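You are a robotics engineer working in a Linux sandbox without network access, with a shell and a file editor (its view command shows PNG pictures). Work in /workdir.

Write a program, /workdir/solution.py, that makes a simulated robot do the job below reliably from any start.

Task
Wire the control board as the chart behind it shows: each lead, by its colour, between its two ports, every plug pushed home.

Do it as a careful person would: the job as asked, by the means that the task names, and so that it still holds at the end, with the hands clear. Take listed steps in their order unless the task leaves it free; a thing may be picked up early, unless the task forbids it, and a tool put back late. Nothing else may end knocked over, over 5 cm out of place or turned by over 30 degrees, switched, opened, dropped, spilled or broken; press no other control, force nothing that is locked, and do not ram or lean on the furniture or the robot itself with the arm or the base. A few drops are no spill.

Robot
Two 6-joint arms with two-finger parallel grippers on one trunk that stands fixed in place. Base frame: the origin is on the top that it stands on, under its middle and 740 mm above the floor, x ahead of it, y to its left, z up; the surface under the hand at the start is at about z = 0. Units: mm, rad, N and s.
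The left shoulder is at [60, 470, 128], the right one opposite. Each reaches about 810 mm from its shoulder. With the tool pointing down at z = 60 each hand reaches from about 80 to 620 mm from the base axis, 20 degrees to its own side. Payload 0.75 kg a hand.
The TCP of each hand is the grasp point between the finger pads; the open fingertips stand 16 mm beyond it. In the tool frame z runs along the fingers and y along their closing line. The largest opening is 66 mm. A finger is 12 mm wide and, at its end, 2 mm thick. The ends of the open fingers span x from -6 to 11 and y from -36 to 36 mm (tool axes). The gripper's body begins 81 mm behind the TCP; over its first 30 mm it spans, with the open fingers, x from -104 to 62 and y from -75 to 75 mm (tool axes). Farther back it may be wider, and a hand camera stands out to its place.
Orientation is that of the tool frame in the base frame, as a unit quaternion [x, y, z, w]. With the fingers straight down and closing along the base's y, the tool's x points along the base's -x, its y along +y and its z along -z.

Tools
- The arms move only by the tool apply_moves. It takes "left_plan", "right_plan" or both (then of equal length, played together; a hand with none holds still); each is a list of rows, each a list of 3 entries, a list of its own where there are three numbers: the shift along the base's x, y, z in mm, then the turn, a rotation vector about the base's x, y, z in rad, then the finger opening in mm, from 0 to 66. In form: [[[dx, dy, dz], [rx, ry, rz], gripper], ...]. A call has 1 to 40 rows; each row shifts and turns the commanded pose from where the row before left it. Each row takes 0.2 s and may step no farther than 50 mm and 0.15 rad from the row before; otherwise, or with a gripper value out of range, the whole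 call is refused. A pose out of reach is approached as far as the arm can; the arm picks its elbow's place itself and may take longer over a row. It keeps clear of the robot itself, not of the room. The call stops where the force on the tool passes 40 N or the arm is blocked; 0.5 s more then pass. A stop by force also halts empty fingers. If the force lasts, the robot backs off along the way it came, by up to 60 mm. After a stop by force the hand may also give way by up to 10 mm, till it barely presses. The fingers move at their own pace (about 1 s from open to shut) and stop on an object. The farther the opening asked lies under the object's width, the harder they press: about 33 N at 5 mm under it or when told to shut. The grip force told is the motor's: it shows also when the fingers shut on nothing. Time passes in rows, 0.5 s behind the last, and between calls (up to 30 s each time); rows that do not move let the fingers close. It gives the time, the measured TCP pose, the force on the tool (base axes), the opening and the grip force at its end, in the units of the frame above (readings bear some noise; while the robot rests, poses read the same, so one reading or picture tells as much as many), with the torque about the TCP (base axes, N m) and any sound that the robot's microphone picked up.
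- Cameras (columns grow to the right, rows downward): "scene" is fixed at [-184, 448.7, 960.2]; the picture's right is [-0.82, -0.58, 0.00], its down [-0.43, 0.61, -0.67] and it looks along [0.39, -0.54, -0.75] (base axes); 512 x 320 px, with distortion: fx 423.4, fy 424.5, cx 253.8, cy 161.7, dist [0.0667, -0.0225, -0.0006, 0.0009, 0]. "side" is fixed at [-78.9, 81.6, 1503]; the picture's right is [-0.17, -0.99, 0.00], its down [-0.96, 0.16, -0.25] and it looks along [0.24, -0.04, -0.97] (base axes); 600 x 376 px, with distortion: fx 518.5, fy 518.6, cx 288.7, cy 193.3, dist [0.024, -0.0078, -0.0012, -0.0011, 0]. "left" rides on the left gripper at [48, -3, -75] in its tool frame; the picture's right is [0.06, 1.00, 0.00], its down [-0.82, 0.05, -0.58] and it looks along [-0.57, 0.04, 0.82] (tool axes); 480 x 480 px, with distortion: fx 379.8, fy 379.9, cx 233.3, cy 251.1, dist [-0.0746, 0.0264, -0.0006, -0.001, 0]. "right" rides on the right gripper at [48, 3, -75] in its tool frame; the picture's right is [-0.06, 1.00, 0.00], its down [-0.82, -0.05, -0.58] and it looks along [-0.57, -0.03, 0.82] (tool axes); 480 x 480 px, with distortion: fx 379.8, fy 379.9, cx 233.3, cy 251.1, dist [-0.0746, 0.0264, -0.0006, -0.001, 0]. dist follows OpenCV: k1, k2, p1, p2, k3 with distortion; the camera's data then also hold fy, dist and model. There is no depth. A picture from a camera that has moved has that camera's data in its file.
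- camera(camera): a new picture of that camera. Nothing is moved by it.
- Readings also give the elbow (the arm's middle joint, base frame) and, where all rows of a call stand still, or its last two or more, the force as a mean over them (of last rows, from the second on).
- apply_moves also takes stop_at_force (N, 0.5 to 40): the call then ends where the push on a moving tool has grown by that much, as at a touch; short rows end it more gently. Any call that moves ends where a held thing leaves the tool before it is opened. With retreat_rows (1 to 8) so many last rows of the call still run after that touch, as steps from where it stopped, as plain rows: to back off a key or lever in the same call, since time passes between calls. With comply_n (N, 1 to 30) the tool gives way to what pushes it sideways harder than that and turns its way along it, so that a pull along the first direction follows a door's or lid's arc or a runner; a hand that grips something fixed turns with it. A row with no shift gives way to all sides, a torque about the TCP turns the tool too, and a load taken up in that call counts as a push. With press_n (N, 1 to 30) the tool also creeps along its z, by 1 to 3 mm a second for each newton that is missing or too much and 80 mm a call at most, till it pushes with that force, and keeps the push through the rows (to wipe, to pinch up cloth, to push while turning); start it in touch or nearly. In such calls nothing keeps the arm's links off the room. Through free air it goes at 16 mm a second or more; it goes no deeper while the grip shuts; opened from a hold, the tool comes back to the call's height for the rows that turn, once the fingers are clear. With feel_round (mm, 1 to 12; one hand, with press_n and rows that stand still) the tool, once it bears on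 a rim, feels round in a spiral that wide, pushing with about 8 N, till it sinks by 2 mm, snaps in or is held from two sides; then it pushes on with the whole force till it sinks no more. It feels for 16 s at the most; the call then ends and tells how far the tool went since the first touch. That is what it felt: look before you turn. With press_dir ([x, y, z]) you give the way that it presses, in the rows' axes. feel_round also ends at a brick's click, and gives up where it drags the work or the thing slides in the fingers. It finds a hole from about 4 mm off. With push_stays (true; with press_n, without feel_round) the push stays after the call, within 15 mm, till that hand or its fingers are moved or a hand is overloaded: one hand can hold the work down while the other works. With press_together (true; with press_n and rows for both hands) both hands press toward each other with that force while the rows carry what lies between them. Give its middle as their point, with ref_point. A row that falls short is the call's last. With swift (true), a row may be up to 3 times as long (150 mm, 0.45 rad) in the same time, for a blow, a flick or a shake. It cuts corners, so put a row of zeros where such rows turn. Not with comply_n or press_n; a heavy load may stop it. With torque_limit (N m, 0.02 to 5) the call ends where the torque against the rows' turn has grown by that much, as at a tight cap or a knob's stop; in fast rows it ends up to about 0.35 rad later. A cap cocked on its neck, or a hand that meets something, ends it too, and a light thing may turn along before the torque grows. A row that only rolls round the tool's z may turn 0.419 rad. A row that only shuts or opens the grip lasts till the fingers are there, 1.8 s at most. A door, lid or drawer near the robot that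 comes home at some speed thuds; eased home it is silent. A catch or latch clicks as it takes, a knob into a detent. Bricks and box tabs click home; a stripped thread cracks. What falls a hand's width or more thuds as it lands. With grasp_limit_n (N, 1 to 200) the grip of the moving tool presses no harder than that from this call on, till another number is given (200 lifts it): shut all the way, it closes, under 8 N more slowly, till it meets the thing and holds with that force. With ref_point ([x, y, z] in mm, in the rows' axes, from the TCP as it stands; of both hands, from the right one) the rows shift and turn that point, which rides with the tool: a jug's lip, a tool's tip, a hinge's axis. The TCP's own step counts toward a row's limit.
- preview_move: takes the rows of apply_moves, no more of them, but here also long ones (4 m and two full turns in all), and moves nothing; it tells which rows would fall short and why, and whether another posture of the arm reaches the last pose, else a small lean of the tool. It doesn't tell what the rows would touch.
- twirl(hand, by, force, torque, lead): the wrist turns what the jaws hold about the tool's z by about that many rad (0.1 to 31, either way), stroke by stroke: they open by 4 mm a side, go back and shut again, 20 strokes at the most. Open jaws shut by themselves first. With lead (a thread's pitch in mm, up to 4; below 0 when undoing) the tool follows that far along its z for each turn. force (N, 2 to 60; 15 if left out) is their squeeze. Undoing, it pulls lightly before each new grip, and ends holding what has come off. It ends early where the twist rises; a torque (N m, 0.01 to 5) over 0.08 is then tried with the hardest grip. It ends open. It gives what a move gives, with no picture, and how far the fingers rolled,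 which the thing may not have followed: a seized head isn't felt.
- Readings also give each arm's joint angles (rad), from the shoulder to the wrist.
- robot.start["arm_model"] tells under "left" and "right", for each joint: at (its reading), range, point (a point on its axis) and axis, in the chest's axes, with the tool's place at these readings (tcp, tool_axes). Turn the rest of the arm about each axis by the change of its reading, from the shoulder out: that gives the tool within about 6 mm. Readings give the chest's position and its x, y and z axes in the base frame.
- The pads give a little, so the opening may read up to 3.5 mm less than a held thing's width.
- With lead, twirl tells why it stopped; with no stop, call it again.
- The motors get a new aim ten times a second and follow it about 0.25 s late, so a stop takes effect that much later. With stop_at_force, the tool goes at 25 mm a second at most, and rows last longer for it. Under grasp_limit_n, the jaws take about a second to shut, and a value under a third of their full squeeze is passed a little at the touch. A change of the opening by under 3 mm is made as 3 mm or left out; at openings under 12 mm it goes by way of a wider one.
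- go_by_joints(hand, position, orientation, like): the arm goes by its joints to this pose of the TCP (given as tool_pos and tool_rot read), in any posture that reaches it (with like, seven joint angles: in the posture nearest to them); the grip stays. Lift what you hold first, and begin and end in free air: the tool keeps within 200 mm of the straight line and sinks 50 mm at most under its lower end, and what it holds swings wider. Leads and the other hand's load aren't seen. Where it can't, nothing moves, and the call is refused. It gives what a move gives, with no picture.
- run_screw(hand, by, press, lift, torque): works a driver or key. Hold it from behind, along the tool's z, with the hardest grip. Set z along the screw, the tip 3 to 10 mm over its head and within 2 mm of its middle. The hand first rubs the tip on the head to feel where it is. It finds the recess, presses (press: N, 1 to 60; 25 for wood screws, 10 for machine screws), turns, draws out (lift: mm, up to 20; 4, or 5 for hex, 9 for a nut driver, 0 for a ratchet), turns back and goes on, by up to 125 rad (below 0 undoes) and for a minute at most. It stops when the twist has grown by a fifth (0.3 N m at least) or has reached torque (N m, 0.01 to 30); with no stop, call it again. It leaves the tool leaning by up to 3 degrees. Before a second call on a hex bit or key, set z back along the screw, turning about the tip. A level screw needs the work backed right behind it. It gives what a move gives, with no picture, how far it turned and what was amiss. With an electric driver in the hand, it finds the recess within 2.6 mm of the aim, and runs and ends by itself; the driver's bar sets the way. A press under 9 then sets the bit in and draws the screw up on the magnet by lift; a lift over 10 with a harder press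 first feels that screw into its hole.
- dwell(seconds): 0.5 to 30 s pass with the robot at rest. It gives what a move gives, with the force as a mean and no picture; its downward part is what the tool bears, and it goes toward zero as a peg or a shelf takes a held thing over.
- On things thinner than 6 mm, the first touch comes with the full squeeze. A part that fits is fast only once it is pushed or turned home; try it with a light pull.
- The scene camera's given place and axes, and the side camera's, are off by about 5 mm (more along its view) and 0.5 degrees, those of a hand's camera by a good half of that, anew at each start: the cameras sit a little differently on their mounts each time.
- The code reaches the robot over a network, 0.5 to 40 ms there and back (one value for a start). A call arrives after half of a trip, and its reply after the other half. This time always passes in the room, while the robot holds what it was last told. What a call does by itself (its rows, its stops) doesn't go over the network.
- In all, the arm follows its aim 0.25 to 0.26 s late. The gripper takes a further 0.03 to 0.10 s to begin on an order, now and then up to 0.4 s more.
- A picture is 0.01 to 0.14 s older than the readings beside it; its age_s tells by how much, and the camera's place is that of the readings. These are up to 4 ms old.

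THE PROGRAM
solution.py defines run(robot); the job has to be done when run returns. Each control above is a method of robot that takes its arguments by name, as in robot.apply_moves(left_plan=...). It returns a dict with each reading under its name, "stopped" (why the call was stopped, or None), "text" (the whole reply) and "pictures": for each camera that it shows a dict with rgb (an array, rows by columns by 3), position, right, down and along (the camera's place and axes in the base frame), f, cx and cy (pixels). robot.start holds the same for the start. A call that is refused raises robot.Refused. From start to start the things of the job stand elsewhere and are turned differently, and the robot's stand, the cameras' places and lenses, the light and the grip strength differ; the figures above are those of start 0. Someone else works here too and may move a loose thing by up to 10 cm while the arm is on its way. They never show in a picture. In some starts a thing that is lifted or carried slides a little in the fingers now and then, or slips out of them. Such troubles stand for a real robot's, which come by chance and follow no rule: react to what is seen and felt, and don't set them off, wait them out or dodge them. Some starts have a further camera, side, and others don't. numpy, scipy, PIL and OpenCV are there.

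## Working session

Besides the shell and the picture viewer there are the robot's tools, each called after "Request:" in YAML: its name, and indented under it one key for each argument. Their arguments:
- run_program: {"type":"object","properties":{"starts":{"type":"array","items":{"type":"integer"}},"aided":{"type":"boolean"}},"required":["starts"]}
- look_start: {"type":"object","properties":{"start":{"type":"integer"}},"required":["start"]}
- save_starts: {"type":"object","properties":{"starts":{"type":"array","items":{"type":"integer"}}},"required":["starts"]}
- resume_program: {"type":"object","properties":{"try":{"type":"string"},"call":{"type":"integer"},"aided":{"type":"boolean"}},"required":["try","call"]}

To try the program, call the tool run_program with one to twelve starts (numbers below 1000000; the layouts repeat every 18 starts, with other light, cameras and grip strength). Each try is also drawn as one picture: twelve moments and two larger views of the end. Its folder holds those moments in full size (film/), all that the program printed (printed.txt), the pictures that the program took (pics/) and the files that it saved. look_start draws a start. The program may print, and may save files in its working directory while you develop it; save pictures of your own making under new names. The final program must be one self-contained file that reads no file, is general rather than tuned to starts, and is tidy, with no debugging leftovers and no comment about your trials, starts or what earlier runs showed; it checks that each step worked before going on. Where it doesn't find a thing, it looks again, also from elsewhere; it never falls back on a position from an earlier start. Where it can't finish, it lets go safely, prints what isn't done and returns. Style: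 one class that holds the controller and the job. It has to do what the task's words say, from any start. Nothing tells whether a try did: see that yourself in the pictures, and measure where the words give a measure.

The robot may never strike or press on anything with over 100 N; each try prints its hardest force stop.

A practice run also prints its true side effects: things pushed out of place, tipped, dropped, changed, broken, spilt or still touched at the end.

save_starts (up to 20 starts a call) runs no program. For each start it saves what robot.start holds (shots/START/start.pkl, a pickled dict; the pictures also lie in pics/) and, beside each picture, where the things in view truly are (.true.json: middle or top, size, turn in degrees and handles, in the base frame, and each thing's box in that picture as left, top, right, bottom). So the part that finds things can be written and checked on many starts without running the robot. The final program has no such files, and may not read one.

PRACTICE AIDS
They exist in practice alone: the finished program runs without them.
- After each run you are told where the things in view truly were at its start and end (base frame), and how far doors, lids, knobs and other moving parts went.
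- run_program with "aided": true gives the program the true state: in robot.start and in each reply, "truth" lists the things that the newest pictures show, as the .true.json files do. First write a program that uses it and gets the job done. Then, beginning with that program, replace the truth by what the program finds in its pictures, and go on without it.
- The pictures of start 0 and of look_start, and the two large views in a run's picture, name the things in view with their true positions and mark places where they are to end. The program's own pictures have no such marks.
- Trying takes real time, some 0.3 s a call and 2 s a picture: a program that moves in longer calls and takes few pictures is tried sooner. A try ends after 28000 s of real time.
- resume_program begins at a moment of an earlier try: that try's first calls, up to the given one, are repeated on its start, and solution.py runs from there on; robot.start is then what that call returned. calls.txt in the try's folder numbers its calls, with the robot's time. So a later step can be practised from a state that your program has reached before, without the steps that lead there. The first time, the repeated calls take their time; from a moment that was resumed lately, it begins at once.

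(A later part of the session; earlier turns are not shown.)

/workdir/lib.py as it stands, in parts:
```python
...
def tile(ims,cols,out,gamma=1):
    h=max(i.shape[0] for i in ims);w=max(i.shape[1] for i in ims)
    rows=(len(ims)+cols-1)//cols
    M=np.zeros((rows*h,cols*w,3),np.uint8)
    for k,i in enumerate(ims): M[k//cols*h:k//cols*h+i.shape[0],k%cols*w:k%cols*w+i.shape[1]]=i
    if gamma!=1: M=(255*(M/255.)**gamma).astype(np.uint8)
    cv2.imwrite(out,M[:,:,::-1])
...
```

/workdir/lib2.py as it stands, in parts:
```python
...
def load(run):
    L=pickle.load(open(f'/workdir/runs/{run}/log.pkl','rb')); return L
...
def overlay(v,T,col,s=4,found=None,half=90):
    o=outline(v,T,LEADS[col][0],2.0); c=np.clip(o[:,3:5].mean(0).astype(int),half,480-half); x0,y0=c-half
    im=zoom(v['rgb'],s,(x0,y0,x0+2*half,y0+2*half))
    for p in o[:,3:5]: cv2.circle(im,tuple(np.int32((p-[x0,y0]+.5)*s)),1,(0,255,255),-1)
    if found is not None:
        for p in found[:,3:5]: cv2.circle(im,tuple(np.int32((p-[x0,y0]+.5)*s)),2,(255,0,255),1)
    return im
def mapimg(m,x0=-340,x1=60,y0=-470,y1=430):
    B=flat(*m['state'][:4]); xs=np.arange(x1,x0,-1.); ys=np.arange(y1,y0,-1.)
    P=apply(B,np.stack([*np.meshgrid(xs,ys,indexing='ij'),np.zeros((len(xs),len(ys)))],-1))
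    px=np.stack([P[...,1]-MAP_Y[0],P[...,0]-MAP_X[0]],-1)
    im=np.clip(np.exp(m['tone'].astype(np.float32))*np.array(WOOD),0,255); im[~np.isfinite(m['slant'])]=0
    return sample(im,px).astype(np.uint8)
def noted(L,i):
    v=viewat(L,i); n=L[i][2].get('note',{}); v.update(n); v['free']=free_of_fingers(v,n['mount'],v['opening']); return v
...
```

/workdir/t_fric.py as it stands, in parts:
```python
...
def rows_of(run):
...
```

```bash
cd /workdir && sed -n '/^\[104\]/,/^\[123\]/p' runs/012_start0/out.txt | cut -c1-130; echo; sed -n '/^\[135\]/,/^\[241\]/p' runs/012_start14/out.txt | grep -v push | cut -c1-130;  sed -n '/^\[229\]/,/^\[237\]/p' runs/012_start14/out.txt | cut -c1-130; echo;  sed -n '/^\[3[0-9]\] *held/,/^\[118\]/p' runs/012_start17/out.txt | cut -c1-130
```

```text
[135] calib right True
[135] PLUG orange 6 right [ 390.7 -119. ] [ 0.9  0.7  1.3 -0.3  1.1  1.1]
[137]    lying 0.96 [-0.2 -0.7 -1. ]
[139]    lying 0.96 [-0.  -2.4 -0.8]
[141]    blocked 0 [-8.7, -3.3, 16.8]
[143] PLUG orange 6 right [ 396.3 -412. ] [ 0.9  0.7  1.3 -0.3  1.1  1.1]
[145]    lying 1.0 [ 0.7 -0.5  0.2]
[147]    lying 0.85 [ 2.9 -4.7  0.1]
[151]    lying 0.56 [ 2.  -1.3 -0.1]
[152]    gripped 11.4 [ 2.5 -0.   0.1  0.   0.2 -0. ]
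[154]    held 0.67 [ 0.  -0.1 -6.9 -0.  13.3 -0.3]
[156]    held 0.81 [  2.3   0.1   4.2  -0.  -16.    0.2]
[156]  look 5 [-30.3  -2.3   9.6   0.6 -15.6   0.2] 102
[159]  look 5 [-11.4  -0.3  -0.2  -0.4   0.1  -0. ] 87
[162]  CREEP [-8.5 -0.  -0.7] [-2.6 -0.1  1.3] [-1.9  0.9 -0. ] [ 0.  -0.4 -0.5]
[167]  RESULT orange 0 [-1.9  0.9 -0. ] [ 3.  -1.5 -0.4  0.  -0.5 -1.1] False
[169]    held 0.95 [-0.1  0.   0.7 -0.  -2.6  0.2]
[169]  look 5 [-32.5  -1.    0.9  -0.1  -2.2  -0.3] 87
[172]  look 5 [-12.1   0.5   0.1   0.1   0.   -0.2] 84
[175]  CREEP [-6.5  0.   0.2] [-4.3 -0.7 -0. ] [-1.6  0.9 -0.8] [ 0.5 -0.1 -1. ]
[180]  RESULT orange 1 [-1.6  0.9 -0.8] [ 3.1 -0.2  0.3  0.6 -0.4 -1.2] False
[182]    held 0.95 [-0.2 -0.  -0.1  0.   1.3  0. ]
[182]  look 5 [-31.6  -1.6  -0.1  -0.6   1.2   0.1] 85
[185]  look 5 [-12.5  -1.1  -0.8   0.    0.5  -0.2] 85
[188]  CREEP [-7.5 -1.3 -0.5] [-3.5  0.2  1.2] [-2.4 -0.  -0.3] [ 0.5 -0.  -0.9]
[193]  RESULT orange 2 [-2.4 -0.  -0.3] [ 6.3  0.3 -1.   0.7 -0.2 -1.7] False
[195]    held 1.0 [-0.3  0.1 -0.5 -0.   2.9  0.1]
[195]  look 5 [-30.1   0.9  -0.3  -0.2   2.6  -0.2] 83
[198]  look 5 [-12.8   0.2   2.6   0.3  -0.1  -0.1] 86
[201]  CREEP [-6.8  0.1  0.2] [-4.4  0.2 -0.7] [-0.8 -0.5  0.5] [ 0.6 -0.1 -0.9]
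[206]  RESULT orange 3 [-0.8 -0.5  0.5] [ 6.3  0.4 -0.9  0.7 -0.4 -1.4] False
[208]    held 1.1 [-0.3  0.  -0.2  0.   1.3  0.2]
[208]  look 5 [-30.9  -1.   -0.3  -0.4   1.    0.1] 85
[211]  look 5 [-13.7   0.5  -0.4   0.4   0.3  -0. ] 85
[214]  CREEP [-6.8 -1.  -0.3] [-3.9 -0.3 -0.6] [-2.3  1.3  0.2] [ 0.7 -0.  -0.9]
[219]  RESULT orange 4 [-2.3  1.3  0.2] [ 5.  -0.6 -1.   0.8 -0.3 -1.3] False
[221]    held 1.05 [-0.2  0.  -0.4  0.   2.4  0.3]
[221]  look 5 [-30.6  -1.9   0.3  -0.6   2.1   0.3] 84
[224]  look 5 [-12.9   1.5  -0.7   0.3   0.3  -0.1] 86
[227]  CREEP [-7.8  0.2  0.6] [-3.1 -1.  -0.3] [-2.4  0.  -0.3] [ 0.9 -0.1 -0.9]
[237]  RESULT orange 5 [-2.4  0.  -0.3] [16.1  1.   2.3  0.7 -2.2 -1. ] False
[238]  RELAXED [17.5 -0.3  1.9  0.7 -2.3 -1.2]
[239]    held 0.91 [-13.2  -0.   -0.4  -0.2  12.7  -1.4]
[239]  look 0 [ 4.3 -0.2 -0.7  0.7 10.4 -2.6] 83
[242] PLUG yellow 7 right [212.8 -83.6] [ 0.9  0.5  1.5 -0.3  1.   1. ]
[244]    lying 1.0 [ 0.   1.3 -0.8]
[246]    lying 1.0 [-0.3  1.9  0.5]
[250]    lying 1.0 [0.4 0.6 0.5]
[251]    gripped 14.9 [-0.6 -0.   0.4 -0.  -0.1  0. ]
[253]    held 1.03 [-0.8 -0.  -0.4  0.  -0.7  0.1]
[255]    held 1.0 [ 0.1  0.  -0.3 -0.1  0.1  0.2]
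[255]  look 6 [-34.1   1.2   5.    0.5  -1.8  -0. ] 91
[258]  look 4 [-11.5   0.4   0.5   0.    0.    0.1] 89
[261]  CREEP [-7.2 -0.5 -0.2] [-3.8 -0.3  0.6] [-2.3 -0.2 -0.4] [ 0.2 -0.2 -0.6]
[266]  RESULT yellow 0 [-2.3 -0.2 -0.4] [ 6.2 -0.3 -0.   0.5 -0.9 -0.6] False
[268]    held 1.0 [ 0.1 -0.  -0.   0.  -0.4 -0.1]
[268]  look 6 [-29.5   0.    0.9   0.2  -0.5  -0.2] 90
[271]  look 4 [-11.3  -0.1  -0.9   0.    0.2   0.2] 89
[274]  CREEP [-8.4  0.  -0.9] [-3.1 -0.9 -0.3] [-2.5  0.1 -1. ] [ 0.2  0.2 -0.6]
[279]  RESULT yellow 1 [-2.5  0.1 -1. ] [ 2.4  0.3 -0.3  0.5 -0.2 -0.9] False
[281]    held 1.06 [ 0.1 -0.  -0.2 -0.   0.3 -0.1]
[281]  look 6 [-29.7  -0.    2.5   0.1  -0.1  -0.3] 89
[284]  look 4 [-11.9   0.4  -0.2   0.   -0.1   0.1] 89
[287]  CREEP [-7.9 -0.4  0.3] [-3.4 -0.2 -1.3] [-2.   0.2 -0.4] [ 0.4 -0.  -0.6]
[292]  RESULT yellow 2 [-2.   0.2 -0.4] [ 4.4 -0.1 -0.8  0.2 -0.9 -0.7] False
[294]    held 1.03 [ 0.  -0.  -0.3 -0.   1.  -0.1]
[294]  look 6 [-29.9  -0.7   1.   -0.3   0.6  -0. ] 88
[297]  look 6 [-12.6  -0.4  -2.3   0.1   0.5   0. ] 88
[300]  CREEP [-9.1 -0.  -0.6] [-2.3  0.5  0.5] [-2.3  1.  -0. ] [ 0.7  0.  -0.9]
[305]  RESULT yellow 3 [-2.3  1.  -0. ] [ 3.3  0.4 -0.7  0.7 -0.4 -1.1] False
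[307]    held 1.03 [ 0.  -0.  -0.1 -0.   0.  -0.1]
[307]  look 6 [-30.3  -1.9   0.5  -0.3   0.1  -0.4] 89
[310]  look 4 [-11.9  -0.7  -0.2  -0.1   0.1  -0.2] 89
[313]  CREEP [-7.2 -0.7 -0.2] [-4.4 -0.1 -0.7] [-1.5  0.3 -0.5] [ 0.2 -0.  -0.9]
[318]  RESULT yellow 4 [-1.5  0.3 -0.5] [ 6.7 -0.7  0.1  0.4 -0.5 -1.2] False
[320]    held 1.0 [ 0.   0.  -0.3 -0.   0.9 -0. ]
[320]  look 6 [-30.6  -0.3   2.   -0.5   0.7   0.2] 88
[323]  look 6 [-13.8  -0.3  -1.9   0.1   0.5  -0.4] 88
[326]  CREEP [-7.8 -0.1  0.9] [-3.2  0.8  0. ] [-2.  -0.3 -0.4] [ 0.5 -0.1 -1.1]
[333]       !! heard: snap
[334]  RESULT yellow 5 [-2.  -0.3 -0.4] [12.9  0.3 -0.2  0.7 -1.3 -1. ] True
[335]  RELAXED [12.5 -0.3 -0.9  0.6 -1.2 -1. ]
[336]    held 1.03 [-0.3 -0.   0.5 -0.1 -0.5  0. ]
[336]  look 0 [12.2 -0.3 -0.3  0.5 -1.7 -1. ] 90
[229]    push 0 [0.2 0.4 0.9] [-3.9, -3.8, 0.3]
[230]    push 4 [ 4.   0.4 -0.3] [-6.9, -5.3, -0.3]
[231]    push 8 [ 6.4  1.  -0.7] [-15.6, -9.3, 0.1]
[232]    push 12 [ 6.7  1.3 -0.6] [-18.5, -7.0, 1.4]
[233]    push 16 [ 7.2  1.4 -0.7] [-20.9, -6.1, 2.5]
[234]    push 20 [ 9.   0.6 -0.3] [-24.5, -5.2, -0.6]
[235]    push 24 [10.4  0.6 -0.2] [-26.8, -4.7, -0.4]
[236]    push 28 [16.1  1.   2.3] [-22.4, 0.0, -2.3]
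[237]  RESULT orange 5 [-2.4  0.  -0.3] [16.1  1.   2.3  0.7 -2.2 -1. ] False

[35]    held 1.03 [ 0.1 -0.1  0.1  0.1 -0.4  0.1]
[37]    held 0.84 [-0.3  0.1  0.2  0.3 -0.4 -0.2]
[37]  look 7 [-34.4  -3.2  11.4  -0.5  -2.2  -1. ] 92
[40]  look 0 [-11.7   1.5  -1.4   0.    0.4  -0.1] 89
[43]  CREEP [-7.7  1.4  0.6] [-4.8 -1.6 -1.3] [-1.8 -0.1  0.4] [-0.6 -0.1  0.8]
[45]    push 0 [-1.4  0.6  0.2] [-2.1, 1.5, -7.2]
[46]    push 4 [-1.3 -0.1  0.7] [-7.1, 3.7, -10.8]
[47]    push 8 [-0.8  0.9  0.7] [-14.2, 5.8, -12.1]
[48]  RESULT white 0 [-1.8 -0.1  0.4] [-0.8  0.9  0.7 -0.8  0.2  1.1] False
[50]    held 1.0 [-0.3 -0.  -0.  -0.1  1.2  0.1]
[50]  look 6 [-31.3   0.6   1.7   0.3   0.8   0.1] 89
[53]  look 6 [-12.9  -1.8  -0.8  -0.5   0.2   0.1] 89
[56]  CREEP [-7.   0.4 -0.5] [-4.3  2.  -1.1] [-1.5 -1.7  0.3] [-0.9 -0.   0.8]
[58]    push 0 [-1.2 -2.5 -0.1] [-3.3, -0.7, 2.6]
[59]    push 4 [-1.8 -2.1 -0.9] [-9.7, 3.4, 2.7]
[60]    push 8 [-1.4 -2.6 -0.3] [-10.3, -2.4, 1.1]
[61]  RESULT white 1 [-1.5 -1.7  0.3] [-1.4 -2.6 -0.3 -1.1  0.1  0.8] False
[63]    held 1.03 [-0.1 -0.   0.2  0.   0.1 -0. ]
[63]  look 6 [-29.9   0.9   4.8  -0.   -0.6  -0.1] 90
[66]  look 6 [-11.9  -1.2   0.4  -0.    0.1   0.1] 90
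[69]  CREEP [-7.4  1.  -0.9] [-3.2 -0.4  0.2] [-2.2  0.1 -0.8] [-0.3 -0.1  0.7]
[71]    push 0 [-0.6 -0.8 -0. ] [-7.2, 5.8, 1.8]
[72]    push 4 [-0.3 -0.7  0.6] [-18.9, 13.9, 3.3]
[73]    push 8 [3.2 0.1 0.1] [-20.6, 13.8, 2.1]
[74]  RESULT white 2 [-2.2  0.1 -0.8] [ 3.2  0.1  0.1 -0.1 -0.4  1.4] False
[76]    held 1.03 [-0.1  0.   0.1 -0.1 -0.   0. ]
[76]  look 6 [-30.2  -0.1   4.1  -0.1  -0.3   0.2] 90
[79]  look 5 [-10.1   0.2  -1.    0.1   0.3   0. ] 90
[82]  CREEP [-5.9  0.2  0.5] [-3.6 -0.4  0.6] [-1.9  0.8 -0.3] [-0.2  0.   0.5]
[84]    push 0 [-0.6 -1.3  0.6] [-5.5, 6.1, 0.4]
[85]    push 4 [-0.3 -1.   0.8] [-15.2, 12.3, 3.2]
[86]    push 8 [-0.3 -0.8  0.3] [-21.6, 13.9, 4.8]
[87]  RESULT white 3 [-1.9  0.8 -0.3] [-0.3 -0.8  0.3 -0.1  0.3  0.9] False
[89]    held 1.03 [-0.1  0.   0.2 -0.1 -0.3  0.1]
[89]  look 7 [-32.   -0.1   3.7  -0.3  -0.8   0.1] 91
[92]  look 5 [-12.2   0.3   0.9   0.2  -0.1  -0. ] 90
[95]  CREEP [-8.9  1.8 -1.1] [-3.  -1.9  0.2] [-1.9  2.2 -2.2] [-0.  -0.3  0.9]
[97]    push 0 [-1.8  1.2  0.1] [-3.9, 3.7, -6.2]
[98]    push 4 [-1.9  1.4  0. ] [-8.7, 4.3, -8.5]
[99]    push 8 [-1.2  1.   0.7] [-10.0, 2.1, -8.5]
[100]  RESULT white 4 [-1.9  2.2 -2.2] [-1.2  1.   0.7 -0.3 -0.4  1.1] False
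[102]    held 1.03 [-0.1 -0.   0.3  0.1 -1.   0. ]
[102]  look 7 [-29.3  -3.1   4.2  -0.2  -1.4   0.2] 91
[105]  look 6 [-12.1  -1.2   1.2   0.5   0.   -0.4] 90
[108]  CREEP [-7.5  2.  -1.8] [-3.7 -1.3 -0.6] [-2.3 -0.7 -0.1] [ 0.  -0.3  0.7]
[110]    push 0 [-1.6 -0.7  0.4] [-3.7, 2.0, -8.2]
[111]    push 4 [-0.9 -0.2  2.4] [-10.5, 4.2, -12.1]
[112]    push 8 [-0.3 -0.5  1.6] [-15.5, 4.5, -8.3]
[113]    push 12 [ 1.3 -0.   1.7] [-14.0, -1.6, -7.3]
[114]    push 16 [1.3 0.1 2. ] [-24.5, 7.9, -9.6]
[115]    push 20 [3.8 0.4 4.3] [-28.3, 9.3, -9.0]
[116]    push 24 [5.5 0.3 5.6] [-35.2, 13.0, -6.2]
[117]       !! row 2 (left hand): FORCE at 40 N ; 
[118]  RESULT white 5 [-2.3 -0.7 -0.1] [ 5.9 -0.5  6.   0.1 -0.9  1. ] False
```

```bash
cd /workdir && sed -n '/^\[109\]/,/^\[124\]/p' runs/012_start0/out.txt | cut -c1-130; for s in 2 7 13 14; do grep -B9 -A3 "RESULT white 5" runs/012_start$s/out.txt | grep -E "push|RELAX|look" | cut -c1-100; echo; done;  for s in 2 7 ; do grep -B9 -A3 -E "RESULT (orange|yellow) 5" runs/012_start$s/out.txt | grep -E "push|RELAX|look" | cut -c1-100; echo; done
```

```text
[101]  look 7 [-30.3  -1.8   3.1  -0.3  -0.5   0.3] 90
[104]  look 6 [-11.4  -1.3   0.4   0.1   0.1   0.2] 90
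[109]    push 0 [-2.1 -0.9  0. ] [-6.1, 6.8, 1.0]
[110]    push 4 [ 0.5 -0.9  0.9] [-11.2, 7.8, -0.1]
[111]    push 8 [ 2.  -0.3  0.4] [-11.1, 4.4, 1.5]
[112]    push 12 [ 3.2 -0.6  0.6] [-16.5, 3.6, -1.0]
[113]    push 16 [ 7.6 -0.6  0.5] [-17.8, 4.5, -0.6]
[115]  RELAXED [ 7.3 -0.2  1.  -0.4 -1.1  0.8]
[116]  look 0 [ 7.1 -0.2  1.3 -0.5 -1.6  0.9] 92

[100]  look 6 [-29.4   0.7   2.3   0.3  -1.6   0.3] 92
[103]  look 5 [-12.2   0.7  -1.   -0.2   0.2   0.2] 90
[108]    push 0 [-0.7 -0.5  0.9] [-5.2, 3.8, 1.9]
[109]    push 4 [ 0.9 -0.2  0.4] [-8.3, 5.7, 0.9]
[110]    push 8 [ 2.7 -0.4  0.7] [-14.5, 8.1, 1.7]
[111]    push 12 [ 4.4 -0.5  0.3] [-17.8, 5.3, 2.5]
[112]    push 16 [ 7.5  0.  -0. ] [-21.7, 7.6, 1.9]
[114]  RELAXED [ 7.5  0.1 -0.  -0.3 -0.4  1.3]
[115]  look 0 [ 7.3  0.   0.1 -0.2 -0.5  1.3] 91

[102]  look 6 [-30.7   2.4   1.    0.6  -0.4   0. ] 91
[105]  look 6 [-10.6  -0.4   0.1  -0.2  -0.2  -0.1] 90
[110]    push 0 [-1.1 -0.1  0.7] [-6.2, 6.2, -0.4]
[111]    push 4 [ 0.   0.3 -0.3] [-10.1, 6.8, -0.9]
[112]    push 8 [1.4 0.1 0.5] [-14.5, 7.7, 0.4]
[113]    push 12 [ 3.2 -0.2  0.7] [-18.3, 7.9, -0.3]
[114]    push 16 [7.9 0.9 0.6] [-20.9, 6.0, -1.1]
[116]  RELAXED [ 7.5  0.7 -0.  -0.3 -0.9  0.9]
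[117]  look 0 [ 7.2  0.7  0.  -0.4 -0.4  0.9] 91

[102]  look 7 [-33.1   0.9  -0.1   0.4   0.5   0.1] 90
[105]  look 6 [-12.7  -1.   -0.6  -0.1  -0.1   0.1] 91
[110]    push 0 [-0.4 -1.1 -0. ] [-7.7, 6.5, 1.3]
[111]    push 4 [ 0.9 -0.6  0.4] [-12.4, 9.9, 2.6]
[112]    push 8 [ 2.7 -0.2  0.4] [-16.3, 8.2, 0.4]
[113]    push 12 [ 4.2 -0.1  0.1] [-21.8, 10.3, 1.5]
[114]    push 16 [ 7.8 -0.1  0.4] [-23.6, 6.7, 2.0]
[116]  RELAXED [ 7.6  0.3  0.3 -0.6 -0.5  1.4]
[117]  look 0 [ 7.4  0.3  0.4 -0.7 -0.2  1.4] 91

[213]  look 6 [-30.7   0.5  -0.5  -0.2  -0.3  -0.1] 90
[216]  look 5 [-11.7   0.3  -0.6  -0.1  -0.1   0. ] 90
[221]    push 0 [-0.4  0.2 -1.1] [-9.1, -9.1, 3.6]
[222]    push 4 [ 1.5  0.1 -1.2] [-8.6, -4.9, 0.7]
[223]    push 8 [ 4.1 -0.3 -0.3] [-14.0, -6.0, -1.4]
[224]    push 12 [ 5.1  0.1 -0.5] [-17.3, -5.1, 0.0]
[225]    push 16 [ 8.7  0.1 -0.4] [-15.3, 0.1, -3.3]
[227]  RELAXED [ 8.9  0.4 -0.4  0.4 -1.5 -0.8]
[228]  look 0 [ 8.8  0.4  0.   0.4 -2.2 -0.7] 94
[308]  look 6 [-29.4  -0.1   0.4  -0.   -0.5  -0.2] 89
[311]  look 4 [-11.4   0.2  -0.8   0.1   0.1   0. ] 88
[316]    push 0 [ 0.4 -1.  -1.4] [-2.7, -1.6, 1.6]
[317]    push 4 [ 2.5 -0.5  0.1] [-6.8, -0.3, -1.1]
[318]    push 8 [ 6.  -0.4 -0.5] [-9.9, -3.9, -2.4]
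[319]    push 12 [ 7.9 -0.2  0.1] [-15.6, -4.5, -2.6]
[320]    push 16 [12.3  0.5  0.3] [-12.9, 1.3, -5.0]
[322]  RELAXED [12.6 -1.  -0.4  0.3 -1.2 -1.3]
[323]  look 0 [12.3 -1.  -0.1  0.3 -0.9 -1.2] 90

[210]  look 5 [-29.7  -0.2   1.8   0.1  -0.2   0.5] 90
[213]  look 5 [-11.7  -1.    0.3   0.    0.2  -0.1] 89
[218]    push 0 [-0.2 -1.  -0.2] [-2.9, -5.1, 1.0]
[219]    push 4 [ 1.2 -0.2 -0.1] [-7.5, -3.8, -0.9]
[220]    push 8 [ 3.6  0.2 -0.3] [-9.3, -0.7, -0.7]
[221]    push 12 [ 5.  -0.2 -0.4] [-13.9, -1.3, -0.7]
[222]    push 16 [ 9.2 -0.   0.5] [-16.1, 0.5, -3.5]
[224]  RELAXED [ 9.2 -0.   0.5  0.7 -0.9 -1.2]
[225]  look 0 [ 9.1  0.3  0.3  0.7  0.  -0.7] 90
[308]  look 4 [-11.9  -0.9   0.6  -0.6  -0.3   0.3] 89
[313]    push 0 [0.3 0.7 0.5] [-1.0, -0.1, 0.8]
[314]    push 4 [ 1.7 -0.8 -0.6] [-6.5, -3.1, 0.2]
[315]    push 8 [ 3.7 -1.2 -0.2] [-9.0, -2.2, -2.0]
[316]    push 12 [ 6.7 -0.1  0.1] [-10.5, 1.3, -3.4]
[317]    push 16 [ 7.9 -0.5  0.1] [-15.6, 2.5, -2.4]
[318]    push 20 [13.  -0.7 -0.1] [-18.4, 1.5, -5.3]
[320]  RELAXED [12.9 -1.1 -0.1 -0.2 -1.5 -0.7]
[321]  look 0 [12.5 -1.2  0.2 -0.2 -1.2 -0.8] 90
```

```bash
cd /workdir && cat > t_fric3.py <<'E'
from t_fric import *
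import re
np.set_printoptions(precision=0)
for run in ['012_start17']:
    R=rows_of(run); idx=[int(m) for m in re.findall(r'\[(\d+)\]  CREEP',open(f'runs/{run}/out.txt').read())][:6]
    for r in R:
        if any(k-4<=r['i']<=k for k in idx): print(r['i'],'daim',(r['e']+r['dq']-r['e0'])*1000,'dq',r['dq']*1000,'e',r['e']*1000,r['F'][:3])
E
python3 t_fric3.py
```

```text
39 daim [-17.  13. -22.   6.   4. -28.] dq [-22.  14. -20.  14.   3. -38.] e [ -1.  21. -27.   3.  11.   1.] [-4.  5. -1.]
41 daim [ -6.   6. -14.   0.  -0.  -0.] dq [ -6.   2. -10.   0.   2.   0.] e [ -1.  25. -31.   3.   9.   1.] [-4.  6.  0.]
42 daim [ -4.   9. -13.  -0.  -0.  -0.] dq [ -1.  14. -17.   0.   0.   2.] e [ -4.  20. -27.   3.   9.  -1.] [-5.  6. -0.]
43 daim [ -6. -39.  -2.   0.  -0.  -0.] dq [-6. -2. -2. -1.  0.  1.] e [ -4. -16. -27.   4.   9.  -2.] [ 2. -3. -2.]
52 daim [-14.  19. -27.  13.  14. -21.] dq [-14.  21. -30.  12.   2. -21.] e [ -7.  19. -28.  10.  13. -15.] [-4.  6. -1.]
54 daim [-11.   4.  -8.   0.  -0.  -0.] dq [-13.   6. -12.   4.   5. -10.] e [ -5.  17. -25.   6.   8.  -5.] [-4.  5.  0.]
55 daim [-4.  4. -8.  0. -0. -0.] dq [-6.  3. -3.  0.  0.  0.] e [ -3.  18. -30.   6.   8.  -5.] [-4.  4.  0.]
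56 daim [ -2.   4. -11.  -0.  -0.  -0.] dq [  0.   7. -16.   0.   0.   0.] e [ -5.  15. -24.   6.   8.  -5.] [-6.  6. -0.]
65 daim [-14.  20. -32. -10.   3. -15.] dq [-14.  24. -40.   2.  10. -17.] e [ -5.  22. -29.   1.   5.  -7.] [-6.  6. -0.]
67 daim [-9.  6. -9.  0. -0. -0.] dq [-10.   4.  -2.   0.  -5.  -4.] e [ -4.  25. -35.   1.  10.  -3.] [-4.  4.  0.]
68 daim [ -4.   5. -10.   0.  -0.  -0.] dq [ -5.   7. -15.   0.   2.  -3.] e [ -3.  22. -31.   1.   8.   0.] [-5.  6. -0.]
69 daim [-3.  2. -2. -0. -0. -0.] dq [-2.  3. -2.  0.  0.  1.] e [ -3.  21. -31.   1.   8.  -1.] [-5.  6. -0.]
78 daim [-20.  20. -35.   1.  12. -28.] dq [-25.  27. -42.   7.  16. -36.] e [ -4.  19. -31.   7.  11.  -8.] [-4.  6. -1.]
80 daim [-5.  3. -7.  0. -0. -0.] dq [ -7.   3. -10.   1.   1.  -4.] e [ -2.  19. -28.   6.  10.  -4.] [-4.  4. -0.]
81 daim [-3.  4. -6. -0. -0. -0.] dq [-3.  4. -7.  0.  0. -5.] e [ -2.  19. -27.   6.  10.   1.] [-5.  6. -0.]
82 daim [-3.  4. -4. -0. -0. -0.] dq [-4.  3. -2.  0.  0.  2.] e [ -1.  20. -29.   6.  10.  -1.] [-4.  4.  1.]
91 daim [-11.  14. -22. -15.   1. -10.] dq [-10.  14. -27.  -9.   7. -10.] e [ -2.  23. -27.  -0.   5.  -1.] [-4.  6. -1.]
93 daim [ -8.  10. -14.   0.  -0.  -0.] dq [-7.  7. -5.  0. -1.  0.] e [ -3.  26. -36.  -0.   6.  -1.] [-5.  5. -0.]
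94 daim [ -5.   8. -16.   0.  -0.  -0.] dq [ -5.  12. -24.   0.   0.  -2.] e [ -3.  22. -28.  -0.   6.   1.] [-5.  6. -1.]
95 daim [ -4. -38.  17.   0.   0.  -0.] dq [-6. -1. 10. -2. -4.  2.] e [ -1. -16. -20.   2.  10.  -1.] [ 5. -8. -1.]
104 daim [-13.  26. -39. -12.  16. -17.] dq [-10.  30. -49.  -5.  29. -23.] e [ -4.  23. -27.   1.   6.  -2.] [-4.  7.  0.]
106 daim [ -9.   8. -10.   0.  -0.  -0.] dq [-11.   9.  -5.   0.   0.  -2.] e [ -2.  22. -32.   1.   6.   0.] [-3.  4.  1.]
107 daim [ -3.   4. -13.   0.  -0.  -0.] dq [ -2.   8. -17.   0.  -1.   4.] e [ -3.  18. -27.   1.   7.  -4.] [-5.  6. -0.]
108 daim [ -4. -38.  -1.   0.   0.  -0.] dq [-3. -1.  0.  0. -2.  2.] e [ -4. -19. -28.   1.   9.  -6.] [ 1. -1. -3.]
```

```bash
cd /workdir && grep -B14 -A4 "RESULT white 5" runs/012_start0/out.txt | cut -c1-130; grep -A8 "PLUG white 5 right \[ 390" runs/012_start0/out.txt | cut -c1-130; python3 -c "
from lib2 import *
L=load('012_start0'); print([(i,L[i][2].get('heard')) for i in range(len(L)) if L[i][2].get('heard')]); print([t for t in L[123][2]['truth'] if 'white' in t['name']])
ims=[]
for run,idx in (('012_start0',(24,119,121,123)),('012_start14',(137,139,147,151,154,156,239,241))):
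    L=load(run)
    for i in idx:
        v=noted(L,i); im=v['rgb'].copy(); cv2.putText(im,run[4:]+' %d'%i,(3,14),0,.5,(255,255,0)); ims.append(im)
tile(ims,4,'v/a.png',.8)
"
```

```text
[100]    push 0 [-0.5  1.2  0.5] [-7.0, -2.9, 5.5]
[101]    push 4 [1.6 1.3 1.7] [-9.7, -3.7, 0.8]
[102]    push 8 [3.4 0.2 0.6] [-14.7, -3.3, 1.8]
[103]  RESULT white 4 [-0.9  0.9  0.7] [ 3.4  0.2  0.6  0.5 -0.3 -1.1] False
[105]    held 0.95 [-0.  -0.   0.1 -0.1 -0.2 -0.1]
[105]  look 5 [-31.1  -1.8   1.8  -0.1  -0.3  -0.1] 90
[108]  look 0 [-11.9  -0.2  -1.    0.   -0.    0.1] 90
[111]  CREEP [-7.  -0.3  0.5] [-4.2  0.9  0.3] [-2.5 -1.2 -0. ] [ 0.2 -0.1 -0.9]
[113]    push 0 [-0.2  1.   0.2] [-6.7, -6.5, 1.1]
[114]    push 4 [0.3 0.8 0.9] [-17.8, -10.2, 4.8]
[115]    push 8 [3.4 0.4 0.5] [-15.9, -7.4, 3.3]
[116]    push 12 [5.8 0.1 0.4] [-26.8, -12.1, 5.1]
[117]    push 16 [6.3 0.4 0.8] [-33.3, -12.9, 6.5]
[118]       !! row 3 (right hand): FORCE at 40 N ; 
[119]  RESULT white 5 [-2.5 -1.2 -0. ] [ 6.7 -0.1  0.9 -0.2 -0.5 -0.4] False
[120]  RELAXED [ 6.7 -0.5  0.7 -0.3 -0.5 -0.4]
[121]    held 0.93 [-0.1 -0.  -0.  -0.   0.7 -0.1]
[121]  look 0 [ 6.5 -0.5  0.6 -0.4  0.1 -0.5] 90
[124] PLUG orange 6 right [ 332.5 -252.2] [ 0.7  0.3  1.8 -0.3  0.8  0.9]
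[22] PLUG white 5 right [ 390.4 -218. ] [ 0.8  0.4  1.7 -0.3  0.9  1. ]
[24]    lying 0.96 [ 0.7  1.2 -0.1]
[24]    blocked 18 [2.0, 0.9, 2.1]
[26] PLUG white 5 right [364.6  74. ] [ 0.8  0.4  1.7 -0.3  0.9  1. ]
[28]    lying 0.73 [ 0.2 -0.8  1.4]
[30]    lying 0.43 [ 3.4  0.4 -0.9]
[35]    lying 0.41 [ 1.3 -2.8 -1.8]
[36]    gripped 14.9 [-0.6 -0.  -0.9 -0.  -0.  -0. ]
[38]    held 0.83 [-6.4 -0.1 -1.6 -0.4 -0.   0.2]
[(215, 'snap'), (313, 'snap')]
[{'name': 'white lead', 'centre': [331.0, -210.0, 9.0], 'corners': [[308.0, -235.0, 3.0], [378.0, -267.0, 6.0], [382.0, -168.0, 24.0], [296.0, -185.0, 9.0]], 'top_z': 24.0}, {'name': 'white plug', 'centre': [404.0, -169.0, 24.0], 'size': [16.0, 12.0, 47.0], 'yaw': -90.0, 'tilt': 90, 'foot_top_z': [18.0, 30.0]}, {'name': 'white plug', 'centre': [396.0, -279.0, 6.0], 'size': [16.0, 12.0, 47.0], 'yaw': -125.0, 'tilt': 90, 'foot_top_z': [0.0, 12.0]}]Traceback (most recent call last):
  File "<string>", line 8, in <module>
    v=noted(L,i); im=v['rgb'].copy(); cv2.putText(im,run[4:]+' %d'%i,(3,14),0,.5,(255,255,0)); ims.append(im)
  File "/workdir/lib2.py", line 32, in noted
    v=viewat(L,i); n=L[i][2].get('note',{}); v.update(n); v['free']=free_of_fingers(v,n['mount'],v['opening']); return v
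  File "/workdir/lib2.py", line 11, in viewat
    name,kw,r=L[i]; h=kw['camera']; v=dec(r['pictures'][h]); v['hand']=h
                      ~~^^^^^^^^^^
KeyError: 'camera'
```

View /workdir/v/a.png

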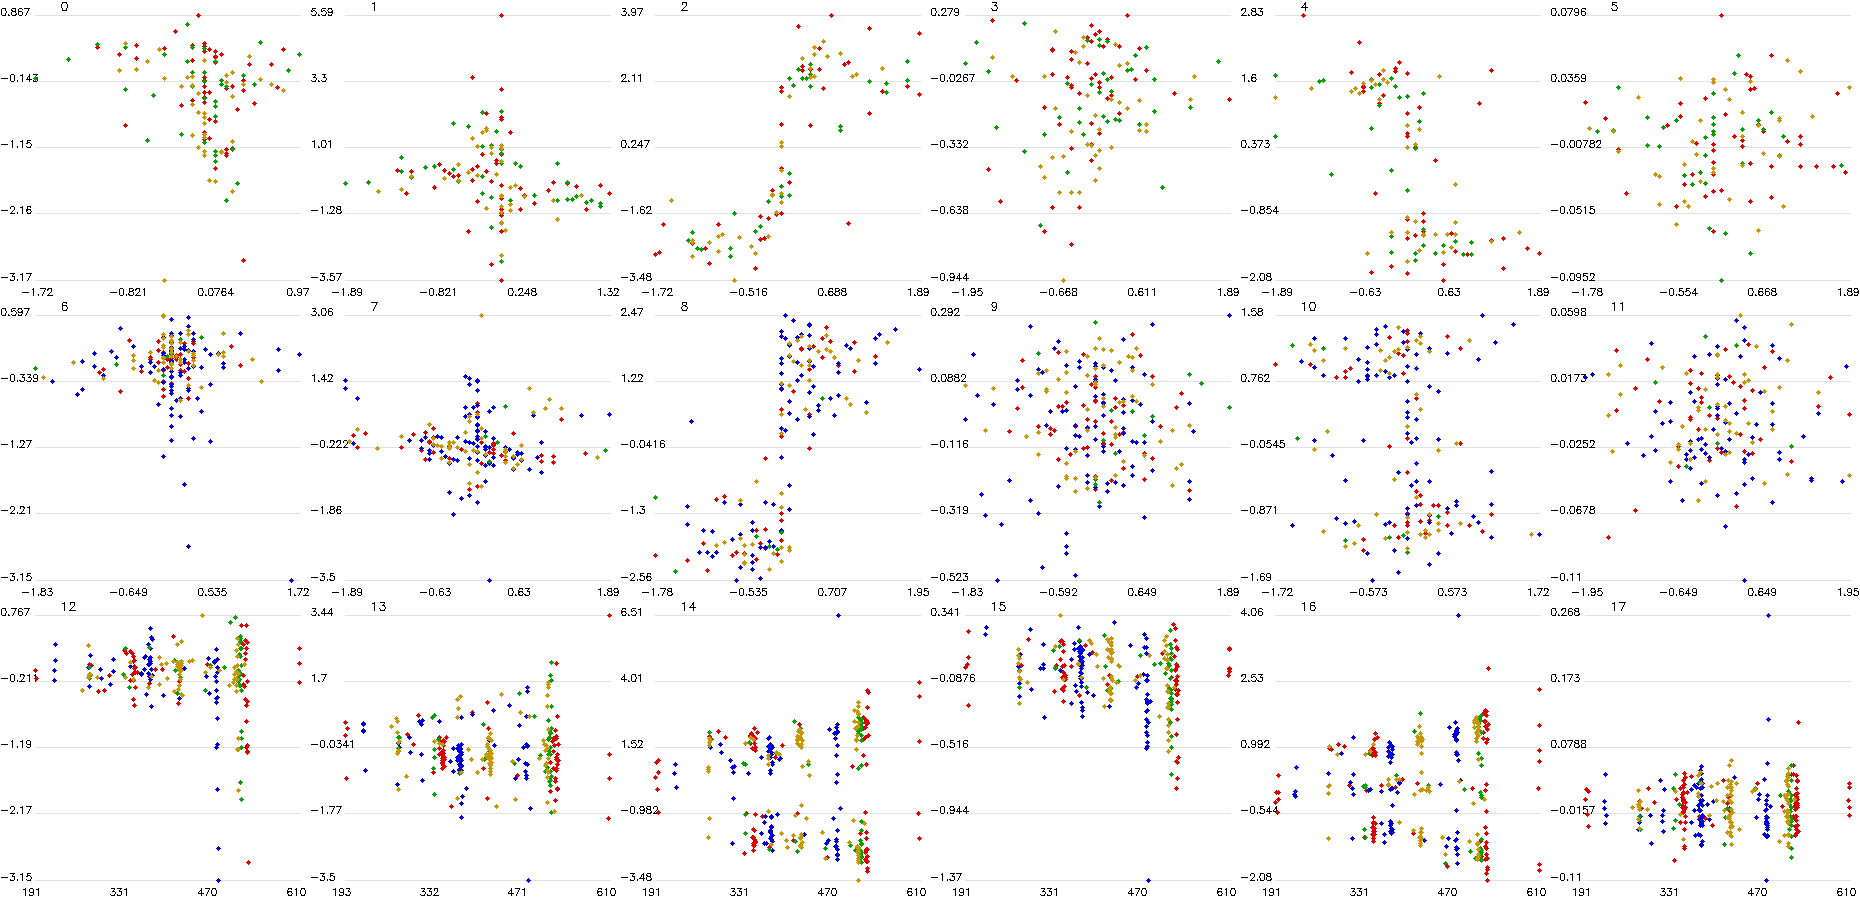

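```bash
cd /workdir && python3 -c "
from lib2 import *
ims=[]
for run,idx in (('012_start0',(24,28,30,35)),('012_start14',(139,147,151,154))):
    L=load(run)
    for i in idx:
        v=noted(L,i); im=overlay(v,v['plug'],v['col'],2,None,115); cv2.putText(im,run[4:]+' %d'%i,(3,14),0,.5,(255,255,0)); ims.append(im)
tile(ims,4,'v/a.png',.8)
"
```

```text
(no output)
```

View /workdir/v/a.png

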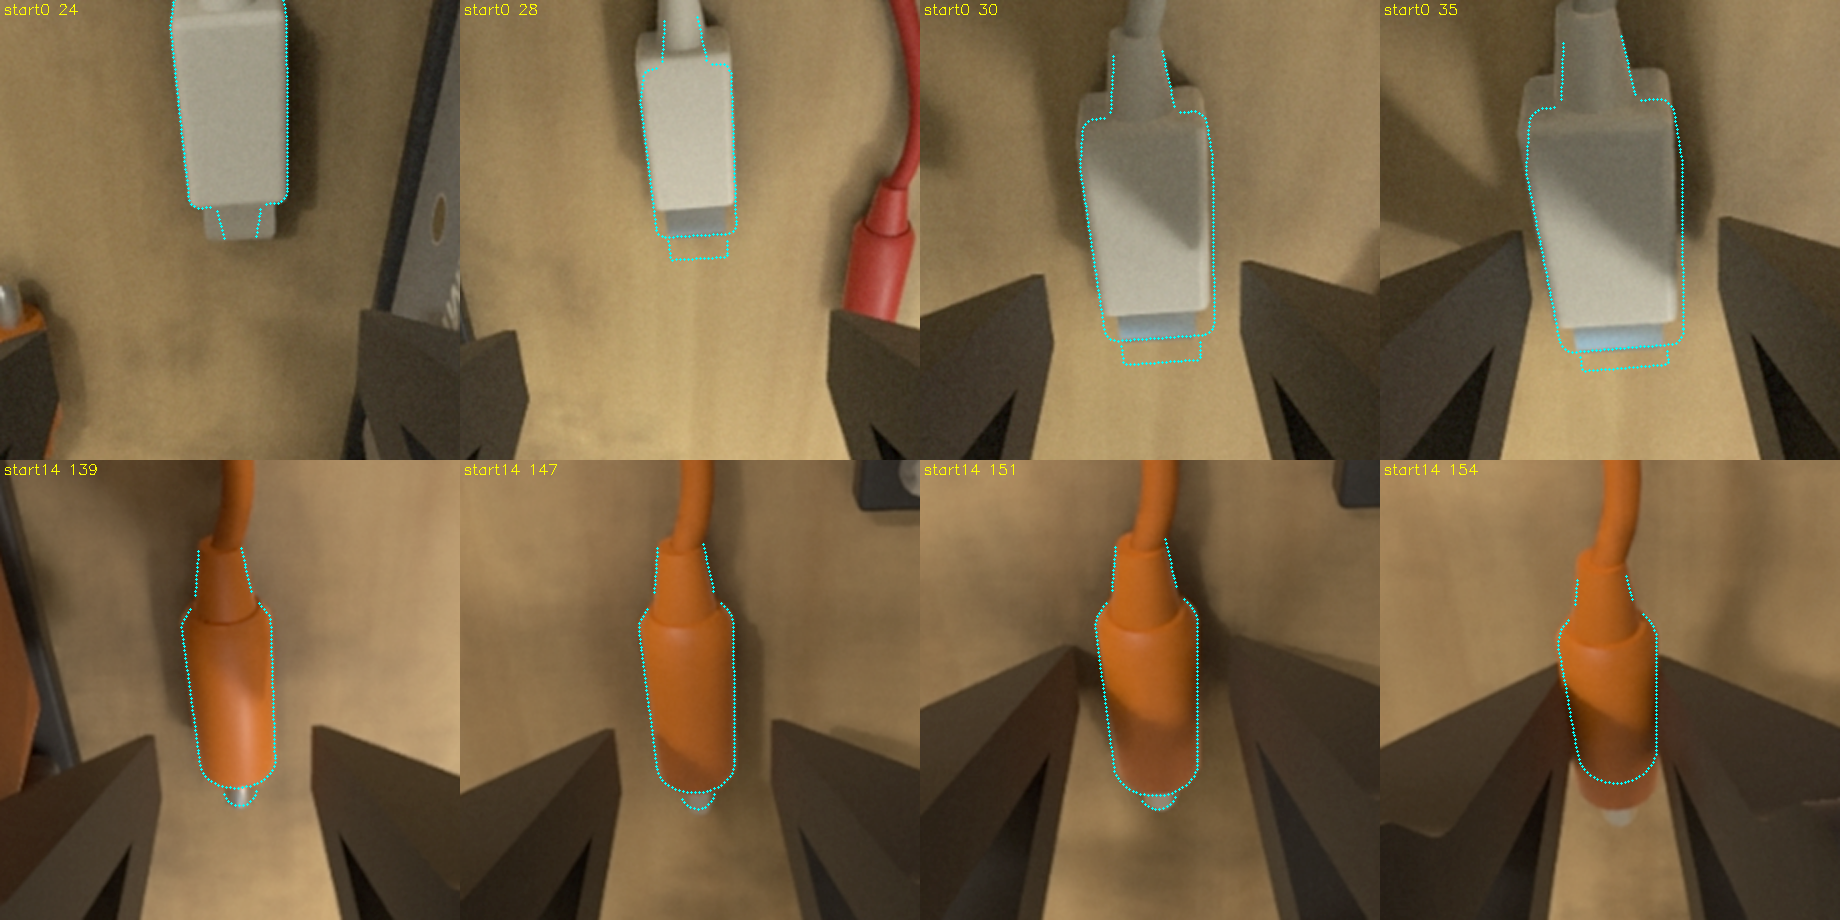

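```bash
cd /workdir && python3 -c "
from lib2 import *
ims=[]
for s in range(18):
    m=pickle.load(open('runs/%s_start%d/map.pkl'%('006' if s<12 else '009',s),'rb')); im=mapimg(m,-370,50,-480,480)
    im=cv2.resize(im,None,fx=.66,fy=.66,interpolation=cv2.INTER_AREA); cv2.putText(im,'%d  %.0f %.0f'%(s,*m['state'][:2]),(3,18),0,.6,(255,255,0),2); ims.append(im)
tile(ims,3,'v/a.png')
"; sed -n 1,30p src/e5.py
```

```text
def survey(w):
    w.forget()
    for x,ys in ((-90,(330,150,-30,-210,-390)),(-240,(-370,-200,0,200,350))):
        for y in ys: w.overlook(apply(w.board(),(x,y,0)))
def trial(w,h,col,H,port,off,force,feel,first):
    kind=LEADS[col][0]; nose=SHAPES[kind]['nose'][0]
    tip=lambda: degs(offset(inverse(w.socket(port))@w.hand_pose(h)@H@pose(shift=(nose,0,0))))
    def true():
        T,t=tplug(col,w.socket(port)[:3,3]); return degs(offset(inverse(w.socket(port))@T@pose(shift=(nose,0,0))))[[0,1,2,5]],t
    say('TRIAL',col,port,off,force,feel)
    if not w.travel(h,w.socket(port,nose+45,8)@inverse(H),height=55 if first else 0): say('no way'); return None
    v=w.snap(h); n=w.register(v); H=w.see_held(v,col,H)
    if H is None: return None
    w.settle(h,w.socket(port,nose+10)@inverse(H),1); v=w.snap(h); n=w.register(v); w.see_held(v,col,H); say(' at 10',n,tip(),true())
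    w.settle(h,w.socket(port,nose+2)@pose(shift=(0,*off))@inverse(H),2); t0=w.reply['t']; say(' start',tip())
    ok=w.press(h,force,feel_round=feel) if feel else w.press(h,force,12)
    say(' RESULT',ok,tip(),'t %.1f'%(w.reply['t']-t0),w.reply.get(h+'_mean force'))
    v=w.snap(h); n=w.register(v); H2=w.see_held(v,col,H); say(' seen',n,tip(),true())
    if not ok and tip()[0]>2.5:
        ok=w.press(h,30,12); say(' AGAIN',ok,tip(),w.reply.get(h+'_mean force')); w.go(h,w.hand_pose(h)); v=w.snap(h); w.see_held(v,col,H); say(' seen',true())
    return H
def pull(w,h,port):
    x0=w.hand_pose(h); out=[]
    for k in range(14):
        T=forward(w.arm[h],w.aim[h])[0]; T[0,3]-=2.5 if k<10 else 5
        if not w.send(h,[solve(w.arm[h],T,w.aim[h])]*2): break
        d=x0[0,3]-w.hand_pose(h)[0,3]; out.append((round(d,1),w.reply[h+'_force'][0]))
        if d>11: break
    say(' pull',*out); return d>11
def job(tap):
```

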